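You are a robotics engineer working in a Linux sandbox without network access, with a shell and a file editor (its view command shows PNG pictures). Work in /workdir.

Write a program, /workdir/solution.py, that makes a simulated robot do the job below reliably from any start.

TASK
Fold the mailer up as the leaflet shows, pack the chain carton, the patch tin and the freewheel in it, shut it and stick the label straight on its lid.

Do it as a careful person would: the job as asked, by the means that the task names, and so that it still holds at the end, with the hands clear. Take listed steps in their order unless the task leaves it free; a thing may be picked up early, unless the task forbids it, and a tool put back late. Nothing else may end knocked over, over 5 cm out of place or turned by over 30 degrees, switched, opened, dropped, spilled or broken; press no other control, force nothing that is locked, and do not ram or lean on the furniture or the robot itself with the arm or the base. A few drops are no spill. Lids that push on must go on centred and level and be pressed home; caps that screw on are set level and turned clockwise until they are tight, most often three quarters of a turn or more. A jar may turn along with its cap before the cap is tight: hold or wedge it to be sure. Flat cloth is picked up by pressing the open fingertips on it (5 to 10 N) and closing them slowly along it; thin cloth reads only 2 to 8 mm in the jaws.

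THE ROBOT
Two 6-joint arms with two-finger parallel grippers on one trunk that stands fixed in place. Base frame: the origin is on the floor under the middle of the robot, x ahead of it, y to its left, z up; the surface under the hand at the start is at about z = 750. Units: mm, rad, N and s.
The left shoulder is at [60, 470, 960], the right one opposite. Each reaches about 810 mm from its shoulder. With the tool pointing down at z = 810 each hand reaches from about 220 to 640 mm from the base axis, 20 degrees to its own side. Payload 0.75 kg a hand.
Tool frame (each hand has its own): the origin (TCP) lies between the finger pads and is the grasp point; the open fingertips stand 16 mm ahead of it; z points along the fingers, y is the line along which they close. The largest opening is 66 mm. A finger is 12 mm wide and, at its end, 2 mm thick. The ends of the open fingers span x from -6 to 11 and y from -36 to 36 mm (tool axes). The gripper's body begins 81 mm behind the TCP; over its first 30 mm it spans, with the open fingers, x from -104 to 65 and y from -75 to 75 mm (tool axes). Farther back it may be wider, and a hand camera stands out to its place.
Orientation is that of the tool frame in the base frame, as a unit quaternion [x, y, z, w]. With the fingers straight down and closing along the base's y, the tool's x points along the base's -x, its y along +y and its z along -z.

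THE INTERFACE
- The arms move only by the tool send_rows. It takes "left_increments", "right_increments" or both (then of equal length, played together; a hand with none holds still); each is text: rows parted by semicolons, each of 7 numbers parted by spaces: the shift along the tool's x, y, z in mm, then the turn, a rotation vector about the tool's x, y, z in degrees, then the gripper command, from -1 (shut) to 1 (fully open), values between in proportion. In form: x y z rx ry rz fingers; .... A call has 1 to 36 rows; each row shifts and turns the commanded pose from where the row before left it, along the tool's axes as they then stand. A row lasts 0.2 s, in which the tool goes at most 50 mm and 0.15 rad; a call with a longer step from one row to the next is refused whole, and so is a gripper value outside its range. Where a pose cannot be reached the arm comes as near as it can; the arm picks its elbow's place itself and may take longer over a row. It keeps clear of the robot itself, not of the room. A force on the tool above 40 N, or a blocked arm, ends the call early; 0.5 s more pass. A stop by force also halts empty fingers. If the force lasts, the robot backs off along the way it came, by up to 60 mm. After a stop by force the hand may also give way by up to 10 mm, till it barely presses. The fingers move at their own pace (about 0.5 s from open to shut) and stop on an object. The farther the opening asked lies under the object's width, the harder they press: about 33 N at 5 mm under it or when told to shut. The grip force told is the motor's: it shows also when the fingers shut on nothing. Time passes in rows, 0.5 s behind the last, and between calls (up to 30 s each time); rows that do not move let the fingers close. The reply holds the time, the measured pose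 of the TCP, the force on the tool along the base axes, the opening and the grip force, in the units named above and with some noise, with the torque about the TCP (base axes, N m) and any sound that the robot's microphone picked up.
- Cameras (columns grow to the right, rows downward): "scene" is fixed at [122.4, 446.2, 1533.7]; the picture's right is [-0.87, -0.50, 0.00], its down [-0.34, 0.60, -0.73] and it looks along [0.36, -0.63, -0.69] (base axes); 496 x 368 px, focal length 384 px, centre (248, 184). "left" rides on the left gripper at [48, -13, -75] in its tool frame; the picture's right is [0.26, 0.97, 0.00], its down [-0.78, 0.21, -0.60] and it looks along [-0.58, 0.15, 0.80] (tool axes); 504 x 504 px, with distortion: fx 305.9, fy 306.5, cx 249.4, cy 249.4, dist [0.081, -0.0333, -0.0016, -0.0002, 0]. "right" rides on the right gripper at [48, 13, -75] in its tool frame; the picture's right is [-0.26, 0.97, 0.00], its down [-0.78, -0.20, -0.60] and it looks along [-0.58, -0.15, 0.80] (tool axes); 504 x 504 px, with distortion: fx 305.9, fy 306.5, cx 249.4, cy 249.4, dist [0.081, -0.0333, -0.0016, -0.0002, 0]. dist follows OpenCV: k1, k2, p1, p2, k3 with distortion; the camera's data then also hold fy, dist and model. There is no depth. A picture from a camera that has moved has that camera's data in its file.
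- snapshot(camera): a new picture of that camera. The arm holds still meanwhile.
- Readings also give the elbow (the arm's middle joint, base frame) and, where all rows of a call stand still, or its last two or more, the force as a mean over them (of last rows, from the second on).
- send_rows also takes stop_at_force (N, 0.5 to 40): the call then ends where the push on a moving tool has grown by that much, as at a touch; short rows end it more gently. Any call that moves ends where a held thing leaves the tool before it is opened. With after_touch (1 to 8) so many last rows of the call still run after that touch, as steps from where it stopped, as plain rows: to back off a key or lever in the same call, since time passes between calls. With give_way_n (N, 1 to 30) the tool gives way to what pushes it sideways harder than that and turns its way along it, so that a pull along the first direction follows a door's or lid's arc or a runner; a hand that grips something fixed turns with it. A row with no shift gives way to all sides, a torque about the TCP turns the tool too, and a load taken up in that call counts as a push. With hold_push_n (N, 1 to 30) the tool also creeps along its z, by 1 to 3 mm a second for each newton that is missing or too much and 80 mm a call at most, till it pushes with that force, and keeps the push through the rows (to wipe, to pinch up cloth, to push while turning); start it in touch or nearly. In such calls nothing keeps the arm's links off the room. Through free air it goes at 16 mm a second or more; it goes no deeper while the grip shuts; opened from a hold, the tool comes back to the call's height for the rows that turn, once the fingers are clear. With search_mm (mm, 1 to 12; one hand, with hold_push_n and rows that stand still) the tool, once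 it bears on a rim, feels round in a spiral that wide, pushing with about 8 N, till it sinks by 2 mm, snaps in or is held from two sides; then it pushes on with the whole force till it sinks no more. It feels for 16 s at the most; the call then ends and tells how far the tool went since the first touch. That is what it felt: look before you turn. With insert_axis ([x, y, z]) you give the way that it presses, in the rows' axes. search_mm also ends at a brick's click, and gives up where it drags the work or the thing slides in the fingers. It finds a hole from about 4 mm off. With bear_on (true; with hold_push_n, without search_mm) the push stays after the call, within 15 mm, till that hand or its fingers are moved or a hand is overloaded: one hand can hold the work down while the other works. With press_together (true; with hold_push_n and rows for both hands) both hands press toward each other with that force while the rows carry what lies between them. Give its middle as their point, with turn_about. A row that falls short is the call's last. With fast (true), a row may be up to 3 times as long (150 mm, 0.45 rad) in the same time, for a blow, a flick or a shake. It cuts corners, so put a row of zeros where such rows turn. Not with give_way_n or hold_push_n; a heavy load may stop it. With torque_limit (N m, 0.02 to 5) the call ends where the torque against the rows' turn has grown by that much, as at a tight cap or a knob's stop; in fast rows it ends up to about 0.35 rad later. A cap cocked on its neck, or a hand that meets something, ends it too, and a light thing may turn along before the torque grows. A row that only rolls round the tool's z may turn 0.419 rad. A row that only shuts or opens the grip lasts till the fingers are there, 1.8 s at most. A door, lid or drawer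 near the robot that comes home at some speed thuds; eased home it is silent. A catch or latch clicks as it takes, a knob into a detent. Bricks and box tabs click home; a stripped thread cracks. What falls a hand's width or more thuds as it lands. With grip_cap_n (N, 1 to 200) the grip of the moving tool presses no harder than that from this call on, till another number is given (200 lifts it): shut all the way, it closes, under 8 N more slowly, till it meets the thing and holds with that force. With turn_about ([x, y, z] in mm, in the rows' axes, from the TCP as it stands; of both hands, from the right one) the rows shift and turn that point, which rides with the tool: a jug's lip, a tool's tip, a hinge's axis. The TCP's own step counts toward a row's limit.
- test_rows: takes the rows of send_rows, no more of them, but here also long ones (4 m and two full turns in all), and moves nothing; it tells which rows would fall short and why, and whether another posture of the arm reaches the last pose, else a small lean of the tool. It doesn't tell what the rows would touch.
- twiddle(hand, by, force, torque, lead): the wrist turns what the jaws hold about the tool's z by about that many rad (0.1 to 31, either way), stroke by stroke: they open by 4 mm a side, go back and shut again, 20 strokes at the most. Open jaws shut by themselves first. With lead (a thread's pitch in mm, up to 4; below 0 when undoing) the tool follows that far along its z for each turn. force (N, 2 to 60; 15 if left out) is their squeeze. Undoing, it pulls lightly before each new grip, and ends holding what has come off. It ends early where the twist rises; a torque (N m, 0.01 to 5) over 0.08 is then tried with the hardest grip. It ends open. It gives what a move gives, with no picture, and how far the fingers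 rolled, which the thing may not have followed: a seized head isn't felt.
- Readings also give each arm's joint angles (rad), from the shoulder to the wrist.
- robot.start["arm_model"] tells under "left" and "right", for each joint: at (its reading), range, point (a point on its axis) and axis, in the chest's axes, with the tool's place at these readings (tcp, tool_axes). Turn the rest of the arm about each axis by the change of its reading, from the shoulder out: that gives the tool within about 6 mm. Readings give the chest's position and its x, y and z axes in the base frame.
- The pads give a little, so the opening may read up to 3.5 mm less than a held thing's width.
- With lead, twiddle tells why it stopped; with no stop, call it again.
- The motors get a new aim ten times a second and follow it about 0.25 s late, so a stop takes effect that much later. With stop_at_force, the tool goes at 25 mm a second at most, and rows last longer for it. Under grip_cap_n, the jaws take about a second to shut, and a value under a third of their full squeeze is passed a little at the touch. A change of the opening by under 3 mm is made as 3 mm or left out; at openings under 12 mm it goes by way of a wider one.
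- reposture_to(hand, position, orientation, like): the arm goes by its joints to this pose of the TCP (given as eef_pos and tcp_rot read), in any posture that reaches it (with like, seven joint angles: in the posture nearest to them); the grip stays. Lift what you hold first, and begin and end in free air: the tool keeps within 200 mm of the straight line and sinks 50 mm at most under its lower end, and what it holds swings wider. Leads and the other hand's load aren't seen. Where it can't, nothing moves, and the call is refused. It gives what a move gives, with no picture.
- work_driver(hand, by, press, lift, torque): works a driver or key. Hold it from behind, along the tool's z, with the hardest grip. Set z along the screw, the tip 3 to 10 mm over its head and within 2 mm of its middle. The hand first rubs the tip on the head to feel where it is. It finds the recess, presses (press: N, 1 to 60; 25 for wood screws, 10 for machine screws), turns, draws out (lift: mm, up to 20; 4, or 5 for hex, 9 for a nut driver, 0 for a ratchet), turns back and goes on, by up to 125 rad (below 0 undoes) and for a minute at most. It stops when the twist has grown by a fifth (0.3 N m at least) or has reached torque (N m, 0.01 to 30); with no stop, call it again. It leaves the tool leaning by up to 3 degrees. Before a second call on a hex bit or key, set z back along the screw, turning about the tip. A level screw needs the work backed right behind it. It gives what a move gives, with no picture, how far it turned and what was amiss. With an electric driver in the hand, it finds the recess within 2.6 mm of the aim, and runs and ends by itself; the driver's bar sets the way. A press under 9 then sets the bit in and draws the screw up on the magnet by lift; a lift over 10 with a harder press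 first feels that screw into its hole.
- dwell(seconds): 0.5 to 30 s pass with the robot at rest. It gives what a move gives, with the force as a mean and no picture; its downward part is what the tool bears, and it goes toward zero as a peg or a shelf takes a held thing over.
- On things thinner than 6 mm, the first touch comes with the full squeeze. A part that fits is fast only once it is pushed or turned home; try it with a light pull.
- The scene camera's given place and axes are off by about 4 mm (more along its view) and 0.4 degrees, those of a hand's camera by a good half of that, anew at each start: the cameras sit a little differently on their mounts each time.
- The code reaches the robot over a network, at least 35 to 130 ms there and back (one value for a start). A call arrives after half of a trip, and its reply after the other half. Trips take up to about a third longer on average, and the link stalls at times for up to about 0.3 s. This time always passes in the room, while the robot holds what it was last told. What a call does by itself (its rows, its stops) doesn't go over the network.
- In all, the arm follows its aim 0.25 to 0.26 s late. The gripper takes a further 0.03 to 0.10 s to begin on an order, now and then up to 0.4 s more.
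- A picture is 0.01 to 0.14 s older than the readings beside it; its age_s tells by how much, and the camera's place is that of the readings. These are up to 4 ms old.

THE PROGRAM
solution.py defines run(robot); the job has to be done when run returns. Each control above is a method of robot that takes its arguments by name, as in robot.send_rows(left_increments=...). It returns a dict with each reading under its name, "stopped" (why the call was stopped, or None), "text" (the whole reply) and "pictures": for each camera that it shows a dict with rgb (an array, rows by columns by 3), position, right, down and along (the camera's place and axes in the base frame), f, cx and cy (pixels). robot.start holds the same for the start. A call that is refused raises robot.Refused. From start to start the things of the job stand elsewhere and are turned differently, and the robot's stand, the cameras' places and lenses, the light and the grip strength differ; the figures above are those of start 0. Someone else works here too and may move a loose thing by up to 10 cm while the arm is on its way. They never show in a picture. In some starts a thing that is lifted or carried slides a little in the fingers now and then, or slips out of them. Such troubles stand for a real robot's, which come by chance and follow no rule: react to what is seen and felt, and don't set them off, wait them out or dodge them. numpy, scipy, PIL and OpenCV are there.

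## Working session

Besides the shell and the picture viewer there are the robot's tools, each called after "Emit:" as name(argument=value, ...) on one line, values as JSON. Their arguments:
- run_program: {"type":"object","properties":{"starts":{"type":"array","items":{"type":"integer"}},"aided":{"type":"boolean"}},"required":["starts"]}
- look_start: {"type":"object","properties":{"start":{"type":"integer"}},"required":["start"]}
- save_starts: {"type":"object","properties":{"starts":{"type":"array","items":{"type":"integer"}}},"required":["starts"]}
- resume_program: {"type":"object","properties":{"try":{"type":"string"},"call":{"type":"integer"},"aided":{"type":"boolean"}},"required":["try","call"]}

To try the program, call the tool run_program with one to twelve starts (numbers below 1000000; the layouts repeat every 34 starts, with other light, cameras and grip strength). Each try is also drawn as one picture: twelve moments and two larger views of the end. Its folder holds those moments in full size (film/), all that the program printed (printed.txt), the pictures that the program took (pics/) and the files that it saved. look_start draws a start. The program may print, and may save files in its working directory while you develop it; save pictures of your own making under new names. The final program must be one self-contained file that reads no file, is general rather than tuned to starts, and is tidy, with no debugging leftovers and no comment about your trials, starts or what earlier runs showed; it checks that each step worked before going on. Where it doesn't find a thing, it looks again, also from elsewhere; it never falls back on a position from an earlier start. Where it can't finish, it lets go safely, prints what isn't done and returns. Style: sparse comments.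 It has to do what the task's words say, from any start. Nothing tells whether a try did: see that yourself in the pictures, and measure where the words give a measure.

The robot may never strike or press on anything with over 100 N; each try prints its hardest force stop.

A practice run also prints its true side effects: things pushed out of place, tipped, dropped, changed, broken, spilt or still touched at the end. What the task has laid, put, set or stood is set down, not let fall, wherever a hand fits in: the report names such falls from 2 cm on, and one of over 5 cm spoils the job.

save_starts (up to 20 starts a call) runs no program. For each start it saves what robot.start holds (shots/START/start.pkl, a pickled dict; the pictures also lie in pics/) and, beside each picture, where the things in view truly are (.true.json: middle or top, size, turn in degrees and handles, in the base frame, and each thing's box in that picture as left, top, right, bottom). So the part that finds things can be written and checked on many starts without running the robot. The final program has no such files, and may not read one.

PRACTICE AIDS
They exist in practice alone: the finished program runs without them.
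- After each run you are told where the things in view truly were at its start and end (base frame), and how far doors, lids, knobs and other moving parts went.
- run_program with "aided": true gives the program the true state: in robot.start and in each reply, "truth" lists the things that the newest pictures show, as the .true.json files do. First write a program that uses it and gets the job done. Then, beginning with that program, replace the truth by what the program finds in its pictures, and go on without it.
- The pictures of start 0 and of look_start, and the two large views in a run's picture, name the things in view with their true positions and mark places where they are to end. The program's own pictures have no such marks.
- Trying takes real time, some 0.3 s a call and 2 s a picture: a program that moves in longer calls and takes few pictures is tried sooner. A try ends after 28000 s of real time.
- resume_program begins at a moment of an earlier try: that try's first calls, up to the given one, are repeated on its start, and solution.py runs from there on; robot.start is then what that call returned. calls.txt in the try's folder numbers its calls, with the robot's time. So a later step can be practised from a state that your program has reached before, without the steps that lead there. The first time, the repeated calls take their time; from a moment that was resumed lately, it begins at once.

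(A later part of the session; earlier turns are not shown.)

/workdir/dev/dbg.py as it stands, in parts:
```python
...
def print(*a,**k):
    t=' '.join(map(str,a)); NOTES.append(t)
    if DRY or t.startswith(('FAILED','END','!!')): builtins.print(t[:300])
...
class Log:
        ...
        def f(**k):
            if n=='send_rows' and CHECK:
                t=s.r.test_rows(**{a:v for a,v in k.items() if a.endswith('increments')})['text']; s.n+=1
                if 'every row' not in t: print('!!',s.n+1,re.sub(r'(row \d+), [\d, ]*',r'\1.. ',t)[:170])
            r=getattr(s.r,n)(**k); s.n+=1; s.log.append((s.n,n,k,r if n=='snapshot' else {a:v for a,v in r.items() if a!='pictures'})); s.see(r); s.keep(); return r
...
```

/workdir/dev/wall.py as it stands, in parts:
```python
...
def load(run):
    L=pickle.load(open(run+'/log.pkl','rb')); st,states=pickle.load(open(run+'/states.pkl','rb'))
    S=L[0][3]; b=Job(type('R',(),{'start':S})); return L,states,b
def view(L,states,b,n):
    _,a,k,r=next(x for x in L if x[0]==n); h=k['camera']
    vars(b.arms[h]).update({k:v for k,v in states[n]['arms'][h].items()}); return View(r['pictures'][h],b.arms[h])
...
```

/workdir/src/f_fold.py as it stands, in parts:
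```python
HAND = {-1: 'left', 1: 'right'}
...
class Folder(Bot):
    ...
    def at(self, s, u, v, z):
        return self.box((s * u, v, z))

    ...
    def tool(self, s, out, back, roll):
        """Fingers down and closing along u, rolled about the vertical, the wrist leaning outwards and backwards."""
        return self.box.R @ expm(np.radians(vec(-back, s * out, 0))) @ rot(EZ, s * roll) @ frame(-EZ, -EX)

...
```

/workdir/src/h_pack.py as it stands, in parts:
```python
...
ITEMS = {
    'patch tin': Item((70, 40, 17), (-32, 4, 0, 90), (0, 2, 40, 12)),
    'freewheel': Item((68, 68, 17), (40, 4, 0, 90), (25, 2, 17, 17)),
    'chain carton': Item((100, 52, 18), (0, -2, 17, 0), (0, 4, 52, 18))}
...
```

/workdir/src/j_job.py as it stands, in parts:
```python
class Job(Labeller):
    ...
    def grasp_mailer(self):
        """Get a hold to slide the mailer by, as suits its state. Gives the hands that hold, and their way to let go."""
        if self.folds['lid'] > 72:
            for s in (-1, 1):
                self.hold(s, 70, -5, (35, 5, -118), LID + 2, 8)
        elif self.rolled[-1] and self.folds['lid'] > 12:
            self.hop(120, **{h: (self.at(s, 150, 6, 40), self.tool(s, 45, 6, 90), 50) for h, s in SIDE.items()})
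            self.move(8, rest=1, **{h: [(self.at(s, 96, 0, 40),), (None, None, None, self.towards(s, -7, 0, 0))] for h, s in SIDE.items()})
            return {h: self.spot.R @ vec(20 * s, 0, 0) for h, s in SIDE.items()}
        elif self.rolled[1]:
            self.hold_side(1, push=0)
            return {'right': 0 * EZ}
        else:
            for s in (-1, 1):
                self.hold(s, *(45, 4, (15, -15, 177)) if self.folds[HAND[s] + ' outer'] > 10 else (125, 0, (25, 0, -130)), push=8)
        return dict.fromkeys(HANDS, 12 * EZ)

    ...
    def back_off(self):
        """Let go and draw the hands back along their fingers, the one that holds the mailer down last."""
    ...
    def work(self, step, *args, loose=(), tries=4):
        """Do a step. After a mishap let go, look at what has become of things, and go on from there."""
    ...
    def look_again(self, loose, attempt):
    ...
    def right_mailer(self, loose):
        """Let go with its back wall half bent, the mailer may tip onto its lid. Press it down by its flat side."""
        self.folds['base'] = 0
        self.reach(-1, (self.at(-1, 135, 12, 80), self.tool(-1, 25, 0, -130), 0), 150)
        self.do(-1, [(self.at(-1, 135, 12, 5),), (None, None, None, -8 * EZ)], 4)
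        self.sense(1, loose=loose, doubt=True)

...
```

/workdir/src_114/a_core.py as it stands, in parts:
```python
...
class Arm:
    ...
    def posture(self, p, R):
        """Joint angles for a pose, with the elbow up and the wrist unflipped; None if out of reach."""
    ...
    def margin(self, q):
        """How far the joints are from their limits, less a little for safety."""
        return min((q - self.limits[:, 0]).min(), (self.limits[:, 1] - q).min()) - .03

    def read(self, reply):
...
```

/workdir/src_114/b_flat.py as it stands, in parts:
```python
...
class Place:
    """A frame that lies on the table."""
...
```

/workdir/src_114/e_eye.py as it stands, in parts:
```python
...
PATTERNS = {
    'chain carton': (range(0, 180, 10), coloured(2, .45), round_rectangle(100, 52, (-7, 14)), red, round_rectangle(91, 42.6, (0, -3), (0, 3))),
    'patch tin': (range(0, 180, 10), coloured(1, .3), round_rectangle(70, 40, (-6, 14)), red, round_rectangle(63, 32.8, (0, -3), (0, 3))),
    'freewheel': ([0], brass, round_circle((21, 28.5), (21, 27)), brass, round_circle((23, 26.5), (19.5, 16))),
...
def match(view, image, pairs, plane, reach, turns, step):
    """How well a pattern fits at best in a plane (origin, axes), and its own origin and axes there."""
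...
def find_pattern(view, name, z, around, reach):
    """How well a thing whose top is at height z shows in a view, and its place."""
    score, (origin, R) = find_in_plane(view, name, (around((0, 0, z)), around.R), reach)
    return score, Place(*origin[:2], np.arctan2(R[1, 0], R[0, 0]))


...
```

```bash
cd /workdir && cat src/i_label.py; cat dev/final.py dev/mk.py dev/e48.py dev/e64.py
```

```text
FEEDER, LID = 75, 63.5
HAND_CORNERS = np.array([c for box in (*BULK, ((-35, -40, -310), (30, 40, -215))) for c in product(*np.transpose(box))])
LABEL_VIEWS = (.22, -.39, 2.1, -.27, .7, 2.87), (.79, -.07, 1.43, .26, 1.9, 1.43)
# A pinch on the label's free end: the fingertips' place on the label, and the fingers' angle to its length
Pinch = namedtuple('Pinch', 'along across slant', defaults=(-33, 0, 0))


def label_goal(box):
    return Place(*box((20, 1, 0))[:2], box.xyt[2] + np.pi / 2)


def label_grip(place, pinch, pitch, x, z):
    return place((pinch.along + x, pinch.across, z)), place.R @ rot(EY, pitch) @ rot(EZ, pinch.slant) @ frame(EX, EZ)


def peeling(place, pinch, pitch):
    way = [label_grip(place, pinch, pitch, x, FEEDER + z) for x, z in ((0, 2), (4, 21), (18, 45), (30, 85))]
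    return [(way[0][0] - 40 * way[0][1][:, 2], way[0][1])] + way


def showing(goal, pinch, pitch):
    return [label_grip(goal, pinch, pitch, 0, z) for z in (150, 165)]


def laying(goal, pinch, pitch):
    """The label's far end touches first, and the hand comes down round it. The last two poses draw the fingers out."""
    r = 42.5 - pinch.along
    way = [(r - (r - slack) * cosd(a), (r - slack) * sind(a)) for a, slack in ((pitch + 5, 0), (30, 1), (18, 2), (4, 1))]
    return [label_grip(goal, pinch, pitch, x, LID + z) for x, z in way + [(-21, 6), (-24, 36)]]


class Labeller(Packer):
    def __init__(self, robot):
        super().__init__(robot)
        self.wall = self.label_home = self.label_pinch = self.label_way = None
        self.label_laid = False

    def find_label(self):
        """The label's place on the feeder; its x axis points away from the free end."""
        views, found = [], []
        for q in LABEL_VIEWS:
            self.swing(right=[q])
            views.append(self.look('right'))
            found.append(find_pattern(views[-1], 'label', FEEDER, Place(450, -470, 0), 240))
            score, place = max(found, key=lambda f: f[0])
            if score > 1.6:
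                break
        if score < 1.2:
            raise Failed('the label is not to be seen')
        self.label_home, self.wall = place, table_end(views[:1], np.arange(220, 600, 3), np.arange(-380, -820, -3))
        return place

    def awkwardness(self, way):
        """How badly a way suits the right arm: its wrist should be neither straight nor upside down, and off the wall."""
        room = min((p + HAND_CORNERS @ R.T)[:, 1].min() for p, R in way) - self.wall
        if min(room, *(gap(p, R, TRUNK_EDGE) for p, R in way)) < 10:
            return np.inf
        arm = self.arms['right']
        q = [arm.posture(*way[0])]
        for pose in way[1:] if q[0] is not None else ():
            x, miss = arm.ik(*pose, q[-1])
            q += [x] * bool(miss < 1 and arm.margin(x) > 0)
        if len(q) < len(way):
            return np.inf
        q = np.array(q)
        strain = np.r_[.45 - q[:, 4].min(), 4 * (q[:, 1].max() - 1.08), np.abs(q[:, [3, 5]]).max(0) - (2.3, 2.8), np.ptp(q, axis=0).max() - .8]
        return 100 * np.maximum(strain, 0).sum() + 2 * max(30 - room, 0)

    def best_pitch(self, way, place, pinch, liked=35):
        return min((self.awkwardness(way(place, pinch, pitch)) + abs(pitch - liked), pitch) for pitch in range(25, 61, 5))

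    def best_pinch(self, place, box):
        """How awkward the best pinch is for bringing the label from its place to the box; that pinch and the pitch to peel at."""
        options = []
        for pinch in (Pinch(slant=a) for a in range(-50, 51, 10)):
            cost, pitch = self.best_pitch(peeling, place, pinch)
            if cost < np.inf:
                cost += sum(self.best_pitch(way, label_goal(box), pinch)[0] for way in (showing, laying))
            options.append((cost + abs(pinch.slant - 10) / 3, pinch, pitch))
        self.note('grip %s' % (min(options),))
        return min(options)

    def label_spot(self):
        spots = {turn: Place(386, -24, np.radians(turn - 90)) for turn in (0, 8, 16)}
        return spots[min(spots, key=lambda turn: self.best_pinch(self.label_home, spots[turn])[0] + turn)]

    def peel_label(self):
        self.stand_by(1, height=190)
        place = self.find_label()
        cost, pinch, pitch = self.best_pinch(place, self.box)
        if cost == np.inf:
            raise Failed('the label is out of reach')
        way = peeling(place, pinch, pitch)
        self.reach(1, (*way[0], 30), 160)
        score, seen = find_pattern(self.look('right'), 'label', FEEDER, place, 24)
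        self.note('close %.2f %s' % (score, (seen.xyt - place.xyt) * [1, 1, 57.3]))
        if score < .8 or np.linalg.norm(seen.origin - place.origin) > 7:
            raise Failed('the label is no longer where it was')
        self.do(1, way[1:2], 8, rest=1)
        self.do(1, [(None, None, 0)], rest=4)
        self.note('pinch')
        self.label_pinch, self.label_way = pinch, way
        self.do(1, way[2:], 5, rest=1)

    def return_label(self):
        self.reach(1, (*self.label_way[-1], 0), 160)
        self.do(1, self.label_way[-2:0:-1] + [(None, None, 14), (None,), (None,), self.label_way[0]], 5)
        self.label_pinch = None

    def held_label(self):
        """Show the label to the other hand's camera, to see how it really lies in the fingers."""
        goal, pinch = label_goal(self.box), self.label_pinch
        self.reach(1, (*showing(goal, pinch, self.best_pitch(showing, goal, pinch, 30)[1])[0], 0), 160)
        tip, R = self.arms['right'].pose
        for along in (vec(-.15, -.45, -.88), vec(-.3, -.6, -.74)):
            self.reach(-1, (*self.aim_camera('left', tip + goal.R @ vec(30, 0, -20), goal.R @ along, 200, goal.R @ EY), 66), 200)
            view, found = self.look('left'), []
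            for sag in range(-4, 17, 2):
                axes = R @ (rot(EY, -sag) @ rot(EZ, pinch.slant) @ frame(EX, EZ)).T
                found.append(find_in_plane(view, 'label', (tip - axes @ vec(pinch.along, pinch.across, 0), axes), 24))
            score, (origin, axes) = max(found, key=lambda f: f[0])
            self.note('held %.2f %s' % (score, np.argmax([f[0] for f in found])))
            if score > .9:
                return Pinch(*((tip - origin) @ axes)[:2], np.degrees(np.arcsin(R[:, 2] @ axes[:, 1])))
        self.label_pinch = None
        raise Failed('the label is not in the fingers')

    def lay_label(self, pinch):
        goal = label_goal(self.box)
        way = laying(goal, pinch, self.best_pitch(laying, goal, pinch)[1])
        self.go(15, right=[(way[0][0] + 10 * EZ, way[0][1])])
        self.do(1, way[:2], 3)
        self.label_pinch, self.label_laid = None, True
        self.do(1, way[2:4], 3, rest=1)
        self.note('laid')
        self.reach(-1, (self.at(1, 20, 22, 80), self.tool(-1, 40, 12, 94), 0), 120)
        self.do(-1, [(self.at(1, 20, 22, LID),), (None, None, None, -9 * EZ)], 8, rest=1)
        self.do(1, [(None, None, 12), (None,), (None,), way[4], (None,), (None,), way[5]], 4)
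        self.note('out')
        self.do(-1, [(None, None, None, 0 * EZ), (self.at(1, 20, 22, 76),)], 10)
        self.stand_by(1)

    def press_label(self):
        self.reach(-1, (self.at(1, -2, 36, LID + 12), self.tool(-1, 40, 12, 94), 0), LID + 12 if self.arms['left'].opening == 0 else 120)
        way = []
        for u, v in grid((-2, 20, 42), (36, 12, -12, -36)).reshape(-1, 2):
            over = self.at(1, u, v, LID + 10),
            way += [over, (self.at(1, u, v, LID),), (None, None, None, -6 * EZ), (None,), (None, None, None, 0 * EZ), over]
        self.do(-1, way, 8)

    def stick_label(self):
        if not self.label_laid:
            if not self.label_pinch:
                self.peel_label()
                self.sense(-1)
            self.lay_label(self.held_label())
        self.press_label()
        self.sense(1, -1)

    def inspect_label(self):
        goal = label_goal(self.box)
        for h, q in product(HANDS, (STAND_BY, SECOND_VIEW)):
            self.swing(**{h: [q]})
            score, seen = find_pattern(self.look(h), 'label', LID, goal, 45)
            turn = (np.degrees(seen.xyt[2] - goal.xyt[2]) + 45) % 90 - 45
            self.note('label %.2f %s %.1f' % (score, seen.origin - goal.origin, turn))
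            if score > .85:
                if abs(turn) > 6:
                    raise Failed('the label is askew')
                return
        raise Failed('the label is not on the lid')
import glob,re,py_compile
s=''.join(open(f).read() for f in sorted(glob.glob('/workdir/src/*.py')))
s=s.replace('''

    def note(self, tag):
        pass
''','\n')
s=re.sub(r'(?m)^ *self\.note\(.*\)\n','',s)
s=s.replace("        self.score, self.views = score, len(views)\n","").replace("self.box, self.misfit = calibrate(shots, place)","self.box = calibrate(shots, place)[0]")
assert 'note' not in s
open('/workdir/solution.py','w').write(s); py_compile.compile('/workdir/solution.py',doraise=True); print(s.count('\n'),'lines')
import sys,glob,pickle,base64,py_compile,zlib
# mk.py exp.py [run call]
s=''.join(open(f).read() for f in sorted(glob.glob('/workdir/src/*.py')))+open('/workdir/dev/dbg.py').read()
if len(sys.argv)>2:
    run=glob.glob('/workdir/runs/'+(sys.argv[2] if '_' in sys.argv[2] else '%03d_*'%int(sys.argv[2])))[0]; n=int(sys.argv[3])
    st,states=pickle.load(open(run+'/states.pkl','rb'))
    R=dict(states[n],n=n,start=st)
    s=s.replace('RESUME=None','import zlib\nRESUME=pickle.loads(zlib.decompress(base64.b64decode(%r)))'%base64.b64encode(zlib.compress(pickle.dumps(R))))
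    print(run.split('/')[-1],n)
s+=open(sys.argv[1]).read()
open('/workdir/solution.py','w').write(s); py_compile.compile('/workdir/solution.py',doraise=True)
QUIET=()
@guarded
def run(b,robot,V):
    b.fold()
    b.fill()
    b.close()
    b.label()
@guarded
def run(b,robot,V):
    b.back_off(); b.look_again(['left wing','right wing'],1)
    b.close()
    if not b.label_home: b.find_label(); b.stand_by(1)
    b.label()
```

```bash
cd /workdir && sed -i 's/coloured(2, .45)/coloured(2, .25)/; s/coloured(1, .3)/coloured(1, .22)/' src/e_eye.py && cat dev/dbg.py dev/wall.py dev/closefit.py dev/closeset.py | head -220; ls runs | tail -15; ls runs/114_start170 | head -20
```

```text
import pickle, base64, copy, re
CHECK=False
np.set_printoptions(suppress=True, precision=1, linewidth=220)
RESUME=None
import builtins
NOTES=[]
def print(*a,**k):
    t=' '.join(map(str,a)); NOTES.append(t)
    if DRY or t.startswith(('FAILED','END','!!')): builtins.print(t[:300])
DRY=False; QUIET=(); PEEK=()
def pk(v): return ('N',tuple(v)) if isinstance(v,Pinch) else ('P',v.xyt) if isinstance(v,Place) else {k:pk(x) for k,x in v.items()} if isinstance(v,dict) else v
def unpk(v): return Pinch(*v[1]) if isinstance(v,tuple) and len(v)==2 and isinstance(v[0],str) and v[0]=='N' else Place(*v[1]) if isinstance(v,tuple) and len(v)==2 and isinstance(v[0],str) and v[0]=='P' else {k:unpk(x) for k,x in v.items()} if isinstance(v,dict) else v
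class Log:
    def __init__(s, robot):
        s.r=robot; s.start=robot.start; s.Refused=robot.Refused; s.T={}; s.n=0; s.states={}; s.b=None; s.V={}; s.log=[]
        if RESUME:
            s.n=RESUME['n']; s.start=RESUME['start']; s.T=RESUME['T']
            for p in s.start['pictures'].values(): p.setdefault('rgb',np.full((504,504,3),40,np.uint8))
        s.see(robot.start); s.log.append((s.n,'start',{},robot.start))
    def see(s,r):
        for t in r.get('truth',[]): s.T[t['name']]=t
        s.fresh={t['name'] for t in r.get('truth',[])}
    def __getattr__(s, n):
        def f(**k):
            if n=='send_rows' and CHECK:
                t=s.r.test_rows(**{a:v for a,v in k.items() if a.endswith('increments')})['text']; s.n+=1
                if 'every row' not in t: print('!!',s.n+1,re.sub(r'(row \d+), [\d, ]*',r'\1.. ',t)[:170])
            r=getattr(s.r,n)(**k); s.n+=1; s.log.append((s.n,n,k,r if n=='snapshot' else {a:v for a,v in r.items() if a!='pictures'})); s.see(r); s.keep(); return r
        return f
    def keep(s):
        if s.b: s.states[s.n]=copy.deepcopy(dict(arms={h:vars(a) for h,a in s.b.arms.items()},V=s.V,T=s.T,mem={k:pk(v) for k,v in vars(s.b).items() if k not in ('robot','reply','arms')}))
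    def save(s):
        st=dict(s.start); st['pictures']={c:{k:v for k,v in p.items() if k!='rgb'} for c,p in st['pictures'].items()}
        open('notes.txt','w').write('\n'.join(NOTES)+'\n')
        pickle.dump(s.log,open('log.pkl','wb')); pickle.dump((st,s.states),open('states.pkl','wb'))
    def place(s):
        m=s.T['mailer']; return Place(m['centre'][0],m['centre'][1],np.radians(m['yaw']))
    def angles(s):
        ab=lambda n:''.join(w[0] for w in n.split()[1:]).upper()
        m=s.T['mailer']
        return '[%d %d %d y%d t%d] '%(*m['centre'],m['yaw'],m['tilt'])+' '.join('%s%d'%(ab(n),round(t['now'])) for n,t in sorted(s.T.items()) if 'now' in t and abs(t['now'])>1.5 and n in s.fresh)
def side(b,s='right'):
    T=b.robot.T; a=[T['mailer %s %s'%(s,x)]['now'] for x in ('outer wall','wall top','inner wall')]; c=np.cumsum(a)
    print('   tab u%.1f z%.1f'%(93.3+cosd(c)@[63,6.8,64.3],1.3+sind(c)@[63,6.8,64.3]))
def say(b,place,tag='',hands=HANDS):
    o='%d %s'%(b.robot.n,tag)
    for h in hands:
        a=b.arms[h]; o+=' %s %s e%s F%s w%.0f'%(h[0],place.local(a.pose[0]),(a.pose[0]-a.aim[0])@place.R,np.round(a.force@place.R).astype(int),a.width)
    print(o,b.robot.angles() if 'mailer' in b.robot.T else '',' '.join(l[:70] for l in b.reply['text'].split('\n') if not l.startswith(('left','right','chest','clock'))))
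def guarded(f):
    def run(robot):
        raw=robot.start; robot=Log(robot); b=robot.b=Dev(robot)
        if RESUME:
            for h,a in b.arms.items(): vars(a).update({k:v for k,v in RESUME['arms'][h].items() if k!='eye'})
            robot.V=RESUME['V']; vars(b).update(unpk(RESUME.get('mem',{})))
            if 'left_eef_pos' in raw: b.update(raw)
        try: f(b,robot,robot.V)
        except Failed as e:
            import traceback; print('FAILED',robot.n,e,[f.name for f in traceback.extract_tb(e.__traceback__)][2:5])
        finally: print('END',robot.n,b.reply['clock'],robot.angles() if 'mailer' in robot.T else ''); robot.save()
    return run
NAMES={n:('mailer '+{'front':'front wall','back':'back wall','lid':'lid','flap':'tuck flap'}.get(n,n.replace('outer','outer wall').replace('inner','inner wall').replace('top','wall top').replace('wing','lid wing'))) for n in PANELS if n!='base'}
AB={n:''.join(w[0] for w in n.split()).upper() if ' ' in n else {'front':'F','back':'B','lid':'LID','flap':'FLAP'}.get(n) for n in PANELS}
AB.update({h+' '+e+' ear':h[0].upper()+e[0].upper() for h in HANDS for e in ('front','back')})
class Dev(Job):
    last='left'
    def note(s,tag,hands=None):
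        s.robot.keep()
        if tag.startswith('!!'): print('!!',s.robot.n,tag[3:230]); return
        if not DRY and (tag not in QUIET) and s.box:
            if tag in PEEK: s.look(s.last)
            say(s,s.box,tag,[h for h in HANDS if h==s.last] if hands is None else hands)
            if tag in ('squeezed','low','push') and 'mailer' in s.robot.T: side(s,s.last)
    def do(s,side,*a,**k):
        s.last=HAND[side]; Folder.do(s,side,*a,**k)
    def roll_side(s,x):
        if DRY: s.folds.update({HAND[x]+' '+n:0 for n in ('outer','top','inner')})
        Job.roll_side(s,x)
        if DRY: s.clicks=2
    def gauge(s,*a):
        Job.gauge(s,*a)
        if 'mailer' in s.robot.T:
            s.robot.V['d']=s.box.xyt-s.robot.place().xyt; print('cal',s.robot.V['d']*[1,1,57.3],np.abs(s.misfit).max(1))
    def survey(s):
        v=Job.survey(s); print(s.robot.n,'survey',{n[:5]:(*p.xyt[:2].astype(int).tolist(),int(p.xyt[2]*57.3)) for n,p in s.items.items()}); return v
    def sense(s,*sides,**k):
        if DRY:
            s.stand_by(*sides,height=k.get('height',150)); s.swing(**{HAND[x]:[SECOND_VIEW,STAND_BY] for x in sides}); return []
        prior=s.box.xyt,dict(s.folds); s.score=0; s.views=0
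        try: return Job.sense(s,*sides,**k)
        finally:
            s.robot.V.setdefault('senses',[]).append((s.robot.n,s.views,*prior))
            o=''
            if 'mailer' in s.robot.T:
                s.look('scene'); e=(s.box.xyt-here(s).xyt)*[1,1,57.3]
                o='err %s '%e+' '.join('%s%+d'%(AB[n],s.folds[n]-s.robot.T[t]['now']) for n,t in NAMES.items() if t in s.robot.fresh and abs(s.folds[n]-s.robot.T[t]['now'])>5)
            s.note('== t%d v%d s%.2f %s |'%(s.reply['clock'],s.views,s.score,o),[])
def here(b):
    t=b.robot.place().xyt; return Place(*(t+b.robot.V.get('d',0)))
def item(b,n):
    t=b.robot.T[n]; return Place(*t['centre'][:2],np.radians(t['yaw']))
def inbox(b):
    for n in ITEMS:
        t=b.robot.T[n]; print('  ',n,b.box.local(vec(*t['centre'])),t['yaw']+90,t['tilt'],n in b.robot.fresh)
TRAY={'front':90,'back':90,**{h+' '+n:a for h in HANDS for n,a in (('outer',90),('top',86),('inner',94),('front ear',90),('back ear',90))}}
import sys,glob,json,pickle,time,numpy as np
src=open('/workdir/dev/plan.py').read().split('TRAY=')[0]; exec(src)
def load(run):
    L=pickle.load(open(run+'/log.pkl','rb')); st,states=pickle.load(open(run+'/states.pkl','rb'))
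    S=L[0][3]; b=Job(type('R',(),{'start':S})); return L,states,b
def view(L,states,b,n):
    _,a,k,r=next(x for x in L if x[0]==n); h=k['camera']
    vars(b.arms[h]).update({k:v for k,v in states[n]['arms'][h].items()}); return View(r['pictures'][h],b.arms[h])
if __name__=='__main__':
    ims=[]
    for run in sys.argv[1:]:
        L,states,b=load('/workdir/runs/'+run); v=view(L,states,b,21)
        xs,ys=np.arange(220,600,3),np.arange(-400,-900,-3)
        w,bl=table_colours([v],xs,ys); wood=((np.abs(w)<.17)&(bl>-.4)).any(0)
        P=Place(0,0,0).flat(grid(xs,ys),0); im=np.dstack([np.nan_to_num(v.flatten(v.pic['rgb'][...,c],P)) for c in (2,1,0)])
        im=np.hstack([im,np.dstack([wood*255]*3),np.dstack([np.nan_to_num(np.clip(w[0]*300+128,0,255))]*3)])
        ims.append(np.hstack([v.pic['rgb'][...,::-1],cv2.resize(im.astype(np.uint8),(1000,504))]))
    cv2.imwrite('/workdir/tmp/m.png',cv2.resize(np.vstack(ims),None,fx=.7,fy=.7,interpolation=cv2.INTER_AREA))
exec(open('/workdir/dev/lib.py').read())
class V(View):
    pose=None
    def __init__(s,d): s.pic={**d['pic'],'rgb':d['pic']['rgb'].astype(np.float32)}; s.pose=d['pose']; s.free=d['free']
D=pickle.load(open('/workdir/tmp/close.pkl','rb'))
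def go(names=ITEMS,show=4):
  for nm in names:
    E=[]
    for a,n,name,d,t,x in D:
        if name!=nm: continue
        tr=Place(*t['centre'][:2],np.radians(t['yaw']))
        if np.linalg.norm(tr.origin[:2]-x[:2])>30: continue
        s,p=find_pattern(V(d),name,ITEMS[name].size[2],Place(*x),30)
        E.append((a,n,s,*tr.local(p.origin)[:2],(np.degrees(p.xyt[2]-tr.xyt[2])+90)%180-90))
    for i,e in enumerate(E):
        prev=E[i-1]
        if prev[0]==e[0] and e[1]-prev[1]==2 and np.hypot(e[3]-prev[3],e[4]-prev[4])>show: print('  ',nm,e[:2],np.round(prev[2:],2),np.round(e[2:],2))
    X=np.array([e[2:] for e in E]); print(nm,len(E),'score',np.percentile(X[:,0],(0,5,50,100)),'std',X[:,1:].std(0))
if __name__=='__main__': go()
# gathers close looks into tmp/close.pkl
import re
exec(open('/workdir/dev/wall.py').read().split("if __name__")[0])
out=[]
for run in sorted(glob.glob('/workdir/runs/11[014]_*')):
    ns=[int(l.split()[0]) for l in open(run+'/notes.txt') if re.match(r'\d+ close .* l \[',l)]
    if not ns: continue
    L,states,b=load(run)
    for n in ns:
        v=view(L,states,b,n); import copy; v.arm=copy.deepcopy(v.arm); T=states[n]['T']; p=v.arm.pose[0]
        name=min(ITEMS,key=lambda k:np.linalg.norm(vec(*T[k]['centre'])-(p+v.arm.pose[1][:,2]*20)))
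        items={k:Place(*x[1]) for k,x in states[n]['mem']['items'].items()}
        if name in items: out.append((run[-12:],n,name,v,T[name],items[name].xyt))
pickle.dump([(a,n,name,dict(pic={**v.pic,'rgb':v.pic['rgb'].astype(np.float16)},pose=v.pose,free=v.free),t,x) for a,n,name,v,t,x in out],open('/workdir/tmp/close.pkl','wb')); print(len(out))
111_start176
112_start160
113_start160
114_start170
114_start171
114_start172
114_start173
114_start174
114_start175
114_start177
114_start178
114_start179
114_start180
114_start194
114_start198
calls.txt
film
film.png
log.pkl
notes.txt
pics
printed.txt
solution.py
states.pkl
```

```bash
cd /workdir && cat > dev/surv.py <<'EOF'
import re,copy
exec(open('/workdir/dev/wall.py').read().split("if __name__")[0])
rows=[]
for run in sorted(glob.glob('/workdir/runs/'+sys.argv[1])):
    ns=[int(l.split()[0]) for l in open(run+'/notes.txt') if re.match(r'\d+ survey',l)]
    if not ns: continue
    L,states,b=load(run); snaps={x[0]:x[2]['camera'] for x in L if x[1]=='snapshot'}
    for n in ns[:1]+ns[-1:]:
        ks=[k for k in (n,n-2,n-4) if snaps.get(k)=='left']
        T=states[n]['T']; packed=states[n]['mem']['packed']
        for name in ITEMS:
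            if name in packed or name=='freewheel': continue
            res=[]
            for k in ks:
                v=view(L,states,b,k); s,p=find_pattern(v,name,ITEMS[name].size[2],Place(440,130,0),300)
                res.append((round(float(s),2),int(np.linalg.norm(p.origin[:2]-T[name]['centre'][:2]))))
            good=max([s for s,d in res if d<20],default=0); bad=max([s for s,d in res if d>=20],default=0)
            rows.append((good,bad)); 
            if good<1 or bad>.55: print(run[-12:],n,name,res)
R=np.array(rows); print(len(R),np.percentile(R[:,0],(0,10,50)),np.percentile(R[:,1],(50,90,100)))
EOF
(timeout 560 python dev/surv.py '114_*' > tmp/s1.txt 2>&1 &) ; timeout 560 python dev/surv.py '110_*' > tmp/s2.txt 2>&1; sleep 20; cat tmp/s1.txt tmp/s2.txt
```

```text
48 [1.18  1.274 1.39 ] [0. 0. 0.]
39 [1.28  1.338 1.49 ] [0. 0. 0.]
```

```bash
cd /workdir && cat dev/plan.py | head -70; (timeout 560 python dev/plan.py 0 17 > tmp/p1.txt 2>&1 &) ; timeout 560 python dev/plan.py 17 34 > tmp/p2.txt 2>&1; sleep 15; cat tmp/p1.txt tmp/p2.txt | cut -c1-220
```

```text
# offline check of the item planning: plan.py from to [seed]
import sys,glob,json,pickle,time,numpy as np
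s={'__name__':'sol'}; exec(compile(''.join(open(f).read() for f in sorted(glob.glob('/workdir/src/*.py'))),'sol','exec'),s); globals().update({k:v for k,v in s.items() if k[0]!='_'})
TRAY={'front':90,'back':90,'lid':-31,**{h+' '+n:a for h in HANDS for n,a in (('outer',90),('top',86),('inner',94),('front ear',90),('back ear',90))}}
EDGE={}
for f in glob.glob('/workdir/runs/*_start*/notes.txt'):
    if int(f.split('/')[-2][:3])>=95:
        m=re.search(r'room (\d+) (\d+)',open(f).read())
        if m: EDGE[int(f.split('start')[1].split('/')[0])%34]=int(m.group(1)),int(m.group(2))
def truth(n):
    T={}
    for f in glob.glob('/workdir/shots/%d/pics/*.true.json'%n):
        t=json.load(open(f))
        for x in t if isinstance(t,list) else [v for v in t.values() if isinstance(v,list)][0]: T[x['name']]=x
    return T
class Sim(Job):
    def survey(s): s.items=dict(s.real)
    def others(s,n): return [(footprint(o,p),0) for o,p in s.real.items() if o!=n] or [(np.array([[9e3,0,0]]),0)]
    def park(s,n,g):
        s.log.append('park %s (%d,%d) c%d'%(n[:2],*g.xyt[:2],min(99,clearance(n,g,s.others(n))))); s.bad|=clearance(n,g,s.others(n))<8; s.real[n]=s.items[n]=g
    def slide(s,n,g):
        c=min(clearance(n,at,s.others(n)) for at in course(s.real[n],g)[1:]); k=min(clearance(n,at,[(s.box.flat(BLANK_POINTS,0),0)]) for at in course(s.real[n],g)[1:]) if not s.folds['back'] else 99
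        h=max(min(gap(at.origin+z*EZ,s.leaning(-1,at.origin)@rot(EZ,r),s.obstacles()) for at in course(s.real[n],g) for z in (17,57)) for r in (0,45,-45,90,-90))
        ok=all(s.arms['left'].posture(at.origin+z*EZ,s.leaning(-1,at.origin)) is not None for at in course(s.real[n],g)[::5] for z in (17,70))
        s.log.append('slide %s (%d,%d)->(%d,%d) c%d k%d h%d%s'%(n[:2],*s.real[n].xyt[:2],*g.xyt[:2],min(c,99),min(k,99),min(h,99),'' if ok else ' NOREACH')); s.bad|=c<0 or h<5 or not ok or k<0; s.real[n]=s.items[n]=g
seed=int(sys.argv[3]) if len(sys.argv)>3 else 0
for n in range(int(sys.argv[1]),int(sys.argv[2])):
    rng=np.random.default_rng(seed*100+n); T=truth(n); S=pickle.load(open('/workdir/shots/%d/start.pkl'%n,'rb'))
    if any(k not in T for k in (*ITEMS,'mailer')): print(n,'no truth',[k for k in (*ITEMS,'mailer') if k not in T]); continue
    b=Sim(type('R',(),{'start':S})); P=lambda k:Place(*T[k]['centre'][:2],np.radians(T[k]['yaw']))
    b.real={k:P(k) for k in ITEMS}; b.box=P('mailer'); b.log=[]; b.bad=False
    back,b.left_edge=EDGE.get(n,(700,next(e for e in (292,344,395) if e>max(footprint(k,p)[:,1].max() for k,p in b.real.items())+5)))
    def shove():
        for _ in range(50):
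            k=list(b.real)[rng.integers(len(b.real))]; a=rng.uniform(0,6.28); p=Place(*(b.real[k].xyt+[*rng.uniform(40,100)*vec(np.cos(a),np.sin(a)),rng.uniform(-.5,.5)])); F=footprint(k,p)
            if F[:,1].max()<b.left_edge and 205<F[:,0].min() and F[:,0].max()<720 and clearance(k,p,b.others(k)+[(b.box.flat(BLANK_POINTS,0) if not b.folds['back'] else outline_points(b.box,b.folds),0)])>10:
                b.real[k]=p; b.log.append('SHOVE %s (%d,%d,%d)'%(k[:2],*p.xyt[:2],np.degrees(p.xyt[2]))); return
    b.spot=Place(min(back-298,348),-25,-np.pi/2); t=time.process_time()
    try:
        if seed%2: shove()
        b.clear_table(b.spot); b.log.append('|'); b.box=Place(350,-27,-np.pi/2); b.folds.update(TRAY)
        if seed and not seed%2: shove()
        b.survey()
        for k in ITEMS:
            for i in range(3):
                if b.choose_grip(k,b.berth(k),ITEMS[k].spot[2]+CARD): break
                b.draw_nearer(k)
            else: raise Failed('no grip '+k)
            if clearance(k,b.real[k],b.others(k))<8: b.log.append('TIGHT %s %d'%(k[:2],clearance(k,b.real[k],b.others(k))))
            del b.real[k],b.items[k]
    except Exception as e: b.log.append('FAILED %r'%e); b.bad=True
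    print(n,'BAD' if b.bad else 'ok',b.left_edge,'%.0fs'%(time.process_time()-t),'; '.join(b.log)[:400],flush=True)
0 ok 296 6s park ch (596,260) c99; slide pa (535,88)->(516,172) c28 k99 h99; slide fr (519,-24)->(388,252) c9 k30 h79; |
1 ok 393 2s park pa (604,300) c60; park fr (508,284) c27; |
2 ok 387 3s park ch (604,292) c52; park fr (356,284) c31; |
3 ok 395 3s park pa (604,300) c99; park fr (508,284) c27; |
4 ok 396 3s park fr (604,284) c92; park ch (356,292) c29; |
5 ok 290 2s park fr (516,244) c25; park pa (420,260) c27; |
6 ok 395 4s park fr (564,284) c25; park ch (452,292) c28; |; park fr (340,284) c28; slide pa (636,251)->(524,196) c35 k99 h53
7 ok 305 4s park fr (604,260) c36; slide pa (577,-25)->(412,236) c18 k78 h62; |
8 ok 390 3s park fr (604,284) c53; park pa (444,300) c27; |
9 ok 344 1s park ch (532,292) c29; |
10 ok 393 3s park fr (388,284) c26; slide pa (572,72)->(532,172) c40 k48 h90; |
11 ok 396 3s park fr (604,284) c92; park ch (492,292) c28; |
12 ok 293 2s park pa (476,260) c25; park fr (380,244) c27; |; slide ch (537,195)->(532,204) c99 k99 h54
13 ok 393 4s park fr (604,284) c46; |
14 ok 390 2s park fr (532,284) c27; |
15 ok 386 4s park fr (604,284) c58; slide ch (595,63)->(556,172) c53 k99 h99; |
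16 ok 353 1s park pa (500,300) c28; |
17 ok 392 3s park fr (604,284) c99; park ch (492,292) c28; |
18 ok 398 2s park pa (604,300) c99; park ch (492,292) c27; |
19 ok 395 1s park pa (500,300) c26; |
20 ok 347 4s park fr (604,284) c99; park ch (492,292) c28; park pa (380,300) c27; |
21 ok 341 3s park fr (604,284) c26; park pa (436,300) c31; |
22 ok 396 2s park fr (484,284) c25; park pa (388,300) c27; |
23 ok 344 4s park fr (604,284) c99; slide pa (257,144)->(300,252) c99 k55 h12; park ch (492,292) c28; |
24 ok 389 4s park fr (604,284) c99; park ch (492,292) c28; |; slide pa (611,98)->(572,188) c40 k99 h45
25 ok 341 4s park fr (604,284) c95; park pa (508,300) c27; slide ch (615,101)->(564,180) c41 k91 h99; |
26 ok 395 2s park fr (468,284) c27; park ch (356,292) c28; |
27 ok 344 2s park ch (604,292) c99; slide pa (609,38)->(532,204) c30 k90 h81; |
28 ok 392 2s park pa (604,300) c99; park ch (516,268) c26; |
29 ok 389 3s park fr (604,284) c57; |
30 ok 392 3s park fr (604,284) c99; park ch (492,292) c28; |
31 ok 344 3s park fr (604,284) c41; park ch (492,292) c28; |
32 ok 344 4s park fr (604,284) c94; park pa (508,300) c27; park ch (396,292) c27; |
33 ok 392 1s park ch (516,292) c27; |
```

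```bash
cd /workdir && grep -n -E "^(!! )?2[2-5][0-9] " runs/114_start198/notes.txt | cut -c1-200 | tail -25; cat > dev/e65.py <<'EOF'
@guarded
def run(b,robot,V):
    loose=['right outer','back','left back ear']
    b.back_off(); b.look_again(loose,1)
    b.work(b.roll_right_side,loose=loose)
    b.work(b.lift_side,-1,loose=['left outer','left inner'])
    b.clicks=0
    b.work(b.roll_left_side,loose=['left outer'])
EOF
python dev/mk.py dev/e65.py 114_start198 243
```

```text
49:221 pinched l [-99.3  96.8  35. ] e[-1.   2.5  0.6] F[ 9 10  1] w2 [342 -37 751 y-85 t0] FW88 LBE77 RBE100 RFE87 RIW13 ROW48 
50:222 turned l [-100.6   62.    52.7] e[-2.3  4.   1.2] F[ 6  8 -2] w2 [341 -37 751 y-84 t0] FW88 LBE76 LFE90 RBE100 RFE87 ROW48 
51:224 free l [-98.2  69.   49.2] e[ 0.   0.7 -0.8] F[-7 -5  2] w44 [340 -37 751 y-84 t0] BW16 FW88 LBE82 LFE90 RBE100 RFE87 ROW48 
52:225 pinched l [-100.7   80.2   45.2] e[-2.3  0.8  1.6] F[-1 -2  0] w2 [341 -37 752 y-84 t1] BW16 FW88 LBE76 RBE100 RFE87 ROW48 
53:226 turned l [-100.6   43.5   48.1] e[-2.2  2.2  1.1] F[0 2 5] w2 [341 -37 751 y-84 t0] BW61 FW88 LBE76 LFE90 RBE100 RFE87 ROW48 
54:228 free l [-100.3   50.8   47. ] e[-1.9 -0.3 -2.1] F[-4 -4  2] w44 [341 -37 751 y-84 t0] BW25 FW88 LBE82 LFE90 RBE100 RFE87 ROW48 
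55:229 pinched l [-93.   69.5  43.7] e[-1.7  1.3 -2.1] F[-16 -12   1] w2 [341 -37 751 y-84 t0] BW23 FW88 LBE89 LFE90 RBE100 RFE87 ROW48 
56:230 turned l [-92.9  34.5  39.9] e[-1.7  2.6 -0.3] F[0 3 6] w2 [341 -37 751 y-84 t0] BW69 FW88 LBE89 LFE90 RBE100 RFE87 ROW48 
57:231 stop l [-94.1  20.6  24.9] e[-2.9 -0.2 -5.6] F[ 6  5 16] w2 [341 -37 751 y-84 t0] BW92 FW88 LBE87 LFE89 RBE100 RFE87 ROW48 
58:232 eased l [-94.   20.9  25.4] e[ 0.1 -1.9 -2.5] F[ 0 -1  5] w2 [341 -37 751 y-84 t0] BW91 FW88 LBE87 LFE89 RBE100 RFE87 ROW48 
59:236 == t668 v1 s0.23 err [-0.5 -6.  -0.8] RI-7 | [341 -37 752 y-84 t0] BW91 FW88 LBE88 LFE89 RIW13 
60:238 upright r [131.6  -1.7  85.7] e[-0.  -0.2  0.5] F[ 6 -6  2] w56 [341 -37 752 y-84 t0] LBE88 LFE89 RFE88 RIW17 ROW80 RWT4 
61:240 curl r [113.7  -1.5  66.8] e[ 2.1 -0.1  2. ] F[ 17 -10  13] w54 [341 -35 751 y-84 t0] LBE88 LFE89 RBE100 RFE97 RIW14 RLW-9 ROW91 RWT5 
62:242 curl r [109.8   1.2  66.5] e[0.  2.6 9. ] F[11 -8 24] w55 [343 -31 751 y-83 t0] LBE89 LFE89 RBE108 RFE107 RIW14 ROW91 RWT8 
63:!! 243 roll_right_side (): stopped in row 8 (right hand): the force on the tool passed its limit at 40 N (the readings are from after the stop); the commanded pose is now the measured one
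64:254 == t707 v4 s0.00 err [ 16.5 -11.  -14.8] LB-6 RT-43 RI-8 | [324 -32 790 y-70 t43] LBE90 LFE89 RFE91 RIW14 ROW51 RWT47 stops so far: 1, the hardest at 40 N
65:!! 254 roll_right_side (): the mailer is not to be seen
114_start198 243
```

Emit:
resume_program(try="114_start198", call=243, aided=true)

```text
start 198: the program ran to its end; ended at 735 s after 11 calls; force stops 1, the hardest at 40 N; side effects: none; picture: runs/115_start198/film.png
truly, at the start (base frame, mm): mailer middle [322.0, -151.0, 751.0], turned -88.0 degrees; chain carton middle [511.0, 102.0, 759.0], turned -170.0 degrees; mailer inside top [326.0, -150.0, 753.0], turned -88.0 degrees; patch tin middle [308.0, 213.0, 758.0], turned 15.0 degrees; freewheel middle [404.0, 311.0, 758.0], turned -5.0 degrees; label middle [433.0, -515.0, 825.0], turned -71.0 degrees; mailer right back ear middle [412.0, -263.0, 751.0], turned to 0.0 degrees (shut 90.0, open 0.0); mailer right outer wall middle [326.0, -276.0, 751.0], turned to -0.0 degrees (shut 90.0, open 0.0); mailer right wall top middle [327.0, -310.0, 751.0], turned to 0.0 degrees (shut 90.0, open 0.0); mailer right lid wing middle [500.0, -250.0, 751.0], turned to 0.0 degrees (shut 90.0, open 0.0); mailer back wall middle [410.0, -148.0, 751.0], turned to -0.0 degrees (shut 90.0, open 0.0); mailer right inner wall middle [328.0, -345.0, 751.0], turned to 0.0 degrees (shut 90.0, open 0.0); mailer lid middle [496.0, -145.0, 751.0], turned to -0.0 degrees (shut 90.0, open 0.0); mailer right front ear middle [239.0, -268.0, 751.0], turned to -0.0 degrees (shut 90.0, open 0.0); mailer front wall middle [234.0, -153.0, 751.0], turned to 0.0 degrees (shut 90.0, open 0.0); mailer tuck flap middle [579.0, -142.0, 751.0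], turned to -0.0 degrees (shut 90.0, open 0.0)
truly, at the end (base frame, mm): mailer middle [343.0, -29.0, 790.0], turned -77.0 degrees; chain carton middle [508.0, 267.0, 759.0], turned -89.0 degrees; patch tin middle [595.0, 298.0, 758.0], turned -1.0 degrees; freewheel middle [404.0, 311.0, 758.0], turned -5.0 degrees; label middle [433.0, -515.0, 825.0], turned -71.0 degrees; mailer right wall top middle [408.0, -150.0, 828.0], turned to 46.6 degrees (shut 90.0, open 0.0); mailer right inner wall middle [427.0, -134.0, 852.0], turned to 13.6 degrees (shut 90.0, open 0.0); mailer right front ear middle [360.0, -117.0, 837.0], turned to 91.3 degrees (shut 90.0, open 0.0); mailer right outer wall middle [386.0, -136.0, 808.0], turned to 51.0 degrees (shut 90.0, open 0.0); mailer left inner wall middle [299.0, 160.0, 791.0], turned to 0.0 degrees (shut 90.0, open 0.0); mailer left wall top middle [307.0, 126.0, 790.0], turned to -0.0 degrees (shut 90.0, open 0.0); mailer left outer wall middle [315.0, 92.0, 790.0], turned to 0.2 degrees (shut 90.0, open 0.0); mailer left front ear middle [319.0, 58.0, 837.0], turned to 88.9 degrees (shut 90.0, open 0.0); mailer right back ear middle [433.0, -95.0, 776.0], turned to 101.8 degrees (shut 90.0, open 0.0); mailer left back ear middle [393.0, 75.0, 777.0], turned to 90.1 degrees (shut 90.0, open 0.0); mailer front wall middle [321.0, -35.0, 853.0], turned to 84.6 degrees (shut 90.0, open 0.0)
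truly, parts that move: mailer right back ear turns from 90 (shut) to 0 (open) degrees: 0 at the start, -0.1 to 172 on the way, 101.8 at the end; mailer right outer wall turns from 90 (shut) to 0 (open) degrees: -0 at the start, -0.1 to 91 on the way, 51 at the end; mailer right wall top turns from 90 (shut) to 0 (open) degrees: 0 at the start, -1.2 to 90.3 on the way, 46.6 at the end; mailer right lid wing turns from 90 (shut) to 0 (open) degrees: 0 at the start, -8.7 to 0.4 on the way, -1.3 at the end; mailer back wall turns from 90 (shut) to 0 (open) degrees: -0 at the start, -0.1 to 92.4 on the way, 90.6 at the end; mailer right inner wall turns from 90 (shut) to 0 (open) degrees: 0 at the start, -0.1 to 33.3 on the way, 13.6 at the end; mailer lid turns from 90 (shut) to 0 (open) degrees: -0 at the start, -0.3 to -0 on the way, -0.3 at the end; mailer right front ear turns from 90 (shut) to 0 (open) degrees: -0 at the start, -62 to 153.4 on the way, 91.3 at the end
FAILED 254 the left hand cannot reach [315. 100. 900.] ['look_again', 'right_mailer', 'reach']
END 254 707.2 [343 -29 790 y-77 t42] FW85 LBE90 LFE89 RBE102 RFE91 RIW14 ROW51 RWT47
```

```bash
cd /workdir && tail -4 runs/115_start198/notes.txt | cut -c1-200; cat > tmp/t1.py <<'EOF'
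exec(open('/workdir/dev/wall.py').read().split("if __name__")[0])
np.set_printoptions(precision=2,suppress=True,linewidth=200)
L,states,b=load('/workdir/runs/114_start198')
for s in (-1,1):
  arm=b.arms[HAND[s]]
  for lean in ((25,0,-130),(25,0,-110),(25,0,-90),(25,5,-70),(15,-15,177)):
    out=[]
    for x in (325,345,365):
      for yaw in (-20,-10,0,10,20):
        b.box=Place(x,-25,np.radians(yaw-90))
        u,v=(45,4) if lean[2]==177 else (130,6)
        q=[arm.posture(b.at(s,u,v,z),b.tool(s,*lean)) for z in (5,150)]
        out.append('-' if any(k is None for k in q) else '%.2f'%min(arm.margin(k) for k in q))
    print(s,lean,' '.join(out))
EOF
python tmp/t1.py
```

```text
254 == t707 v4 s0.12 err [-17.5  -5.5  -0.3] F+5 LB-6 RT-43 RI-8 | [343 -29 790 y-77 t42] FW85 LBE90 LFE89 RBE102 RFE91 RIW14 ROW51 RWT47 stops so far: 1, the hardest at 40 N
FAILED 254 the left hand cannot reach [315. 100. 900.] ['look_again', 'right_mailer', 'reach']
END 254 707.2 [343 -29 790 y-77 t42] FW85 LBE90 LFE89 RBE102 RFE91 RIW14 ROW51 RWT47
-1 (25, 0, -130) 0.52 0.46 0.23 - 0.08 0.49 0.47 0.26 - 0.10 0.45 0.49 0.29 0.02 0.08
-1 (25, 0, -110) 0.52 0.60 0.59 0.30 - 0.48 0.57 0.62 0.34 - 0.44 0.53 0.60 0.38 0.04
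-1 (25, 0, -90) 0.52 0.60 0.66 0.65 0.27 0.48 0.56 0.63 0.69 0.34 0.44 0.53 0.60 0.66 0.39
-1 (25, 5, -70) 0.47 0.56 0.63 0.69 0.73 0.43 0.52 0.60 0.66 0.70 0.38 0.48 0.57 0.63 0.68
-1 (15, -15, 177) 0.49 0.53 0.54 0.53 0.51 0.44 0.51 0.51 0.51 0.49 0.40 0.48 0.49 0.49 0.47
1 (25, 0, -130) 0.05 0.09 0.37 0.58 0.59 - 0.13 0.40 0.59 0.55 - 0.17 0.42 0.60 0.52
1 (25, 0, -110) 0.07 0.45 0.72 0.67 0.59 0.13 0.49 0.70 0.63 0.55 0.19 0.52 0.67 0.60 0.51
1 (25, 0, -90) 0.43 0.78 0.73 0.66 0.58 0.49 0.75 0.70 0.63 0.55 0.55 0.72 0.67 0.59 0.51
1 (25, 5, -70) 0.80 0.75 0.69 0.62 0.54 0.77 0.73 0.66 0.59 0.50 0.74 0.70 0.63 0.55 0.46
1 (15, -15, 177) 0.62 0.63 0.64 0.63 0.34 0.60 0.61 0.61 0.60 0.29 0.58 0.59 0.59 0.58 0.25
```

```bash
cd /workdir && cat > tmp/t1.py <<'EOF'
exec(open('/workdir/dev/wall.py').read().split("if __name__")[0])
np.set_printoptions(precision=2,suppress=True,linewidth=200)
L,states,b=load('/workdir/runs/114_start198')
def table(s,f,tag):
    arm=b.arms[HAND[s]]; out=[]
    for x,y in ((270,-25),(345,-100),(345,-25),(345,50),(420,-25)):
      for yaw in (-25,-12,0,12,25):
        b.box=Place(x,y,np.radians(yaw-90))
        q=[arm.posture(p,R) for p,R in f()]
        out.append('-' if any(k is None for k in q) else '%d'%min(9,10*min(arm.margin(k) for k in q)))
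      out.append(' ')
    print(s,tag,''.join(out))
for s in (-1,1):
  for u,v,z,lean in ((125,0,5,(25,0,-130)),(125,0,5,(25,0,-90)),(125,0,5,(25,0,-75)),(45,4,5,(15,-15,177)),(70,-5,65,(35,5,-118)),(70,-5,65,(35,5,-100)),(70,-5,65,(35,5,-85)),(90,-20,38,(0,-15,180)),(96,0,40,(45,6,90))):
    table(s,lambda:[(b.at(s,u,v,zz),b.tool(s,*lean)) for zz in (z,150)],'%-40s'%str((u,v,z,lean)))
EOF
python tmp/t1.py
```

```text
-1 (125, 0, 5, (25, 0, -130))               54106 330-5 442-0 56411 2430- 
-1 (125, 0, 5, (25, 0, -90))                5673- 2454- 45660 56773 24553 
-1 (125, 0, 5, (25, 0, -75))                56760 24552 45663 56775 24555 
-1 (45, 4, 5, (15, -15, 177))               45555 23332 25554 05666 13443 
-1 (70, -5, 65, (35, 5, -118))              67522 3441- 4563- 67762 24540 
-1 (70, -5, 65, (35, 5, -100))              6775- 3454- 45662 57785 24563 
-1 (70, -5, 65, (35, 5, -85))               67781 24552 45674 57787 24566 
-1 (90, -20, 38, (0, -15, 180))             66665 44433 56655 47777 35544 
-1 (96, 0, 40, (45, 6, 90))                 56751 24556 35675 46764 13456 
1 (125, 0, 5, (25, 0, -130))               --256 -2576 20365 2-144 01443 
1 (125, 0, 5, (25, 0, -90))                -5876 57765 27765 05553 46543 
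1 (125, 0, 5, (25, 0, -75))                07776 67765 57665 36553 76543 
1 (45, 4, 5, (15, -15, 177))               66663 7772- 56651 44443 45540 
1 (70, -5, 65, (35, 5, -118))              03687 47876 05765 -2554 25653 
1 (70, -5, 65, (35, 5, -100))              07887 78876 48765 16654 56653 
1 (70, -5, 65, (35, 5, -85))               38877 78876 68765 36654 76653 
1 (90, -20, 38, (0, -15, 180))             77786 88863 66774 45555 55662 
1 (96, 0, 40, (45, 6, 90))                 14676 36765 47654 56543 76542 
```

```bash
cd /workdir && sed -i 's/(125, 0, (25, 0, -130))/(125, 0, (25, 0, -80))/; s/self.tool(-1, 25, 0, -130)/self.tool(-1, 25, 0, -80)/' src/j_job.py && grep -n "25, 0, -80" src/j_job.py && python dev/mk.py dev/e65.py 114_start198 243
```

```text
88:                self.hold(s, *(45, 4, (15, -15, 177)) if self.folds[HAND[s] + ' outer'] > 10 else (125, 0, (25, 0, -80)), push=8)
152:        self.reach(-1, (self.at(-1, 135, 12, 80), self.tool(-1, 25, 0, -80), 0), 150)
114_start198 243
```

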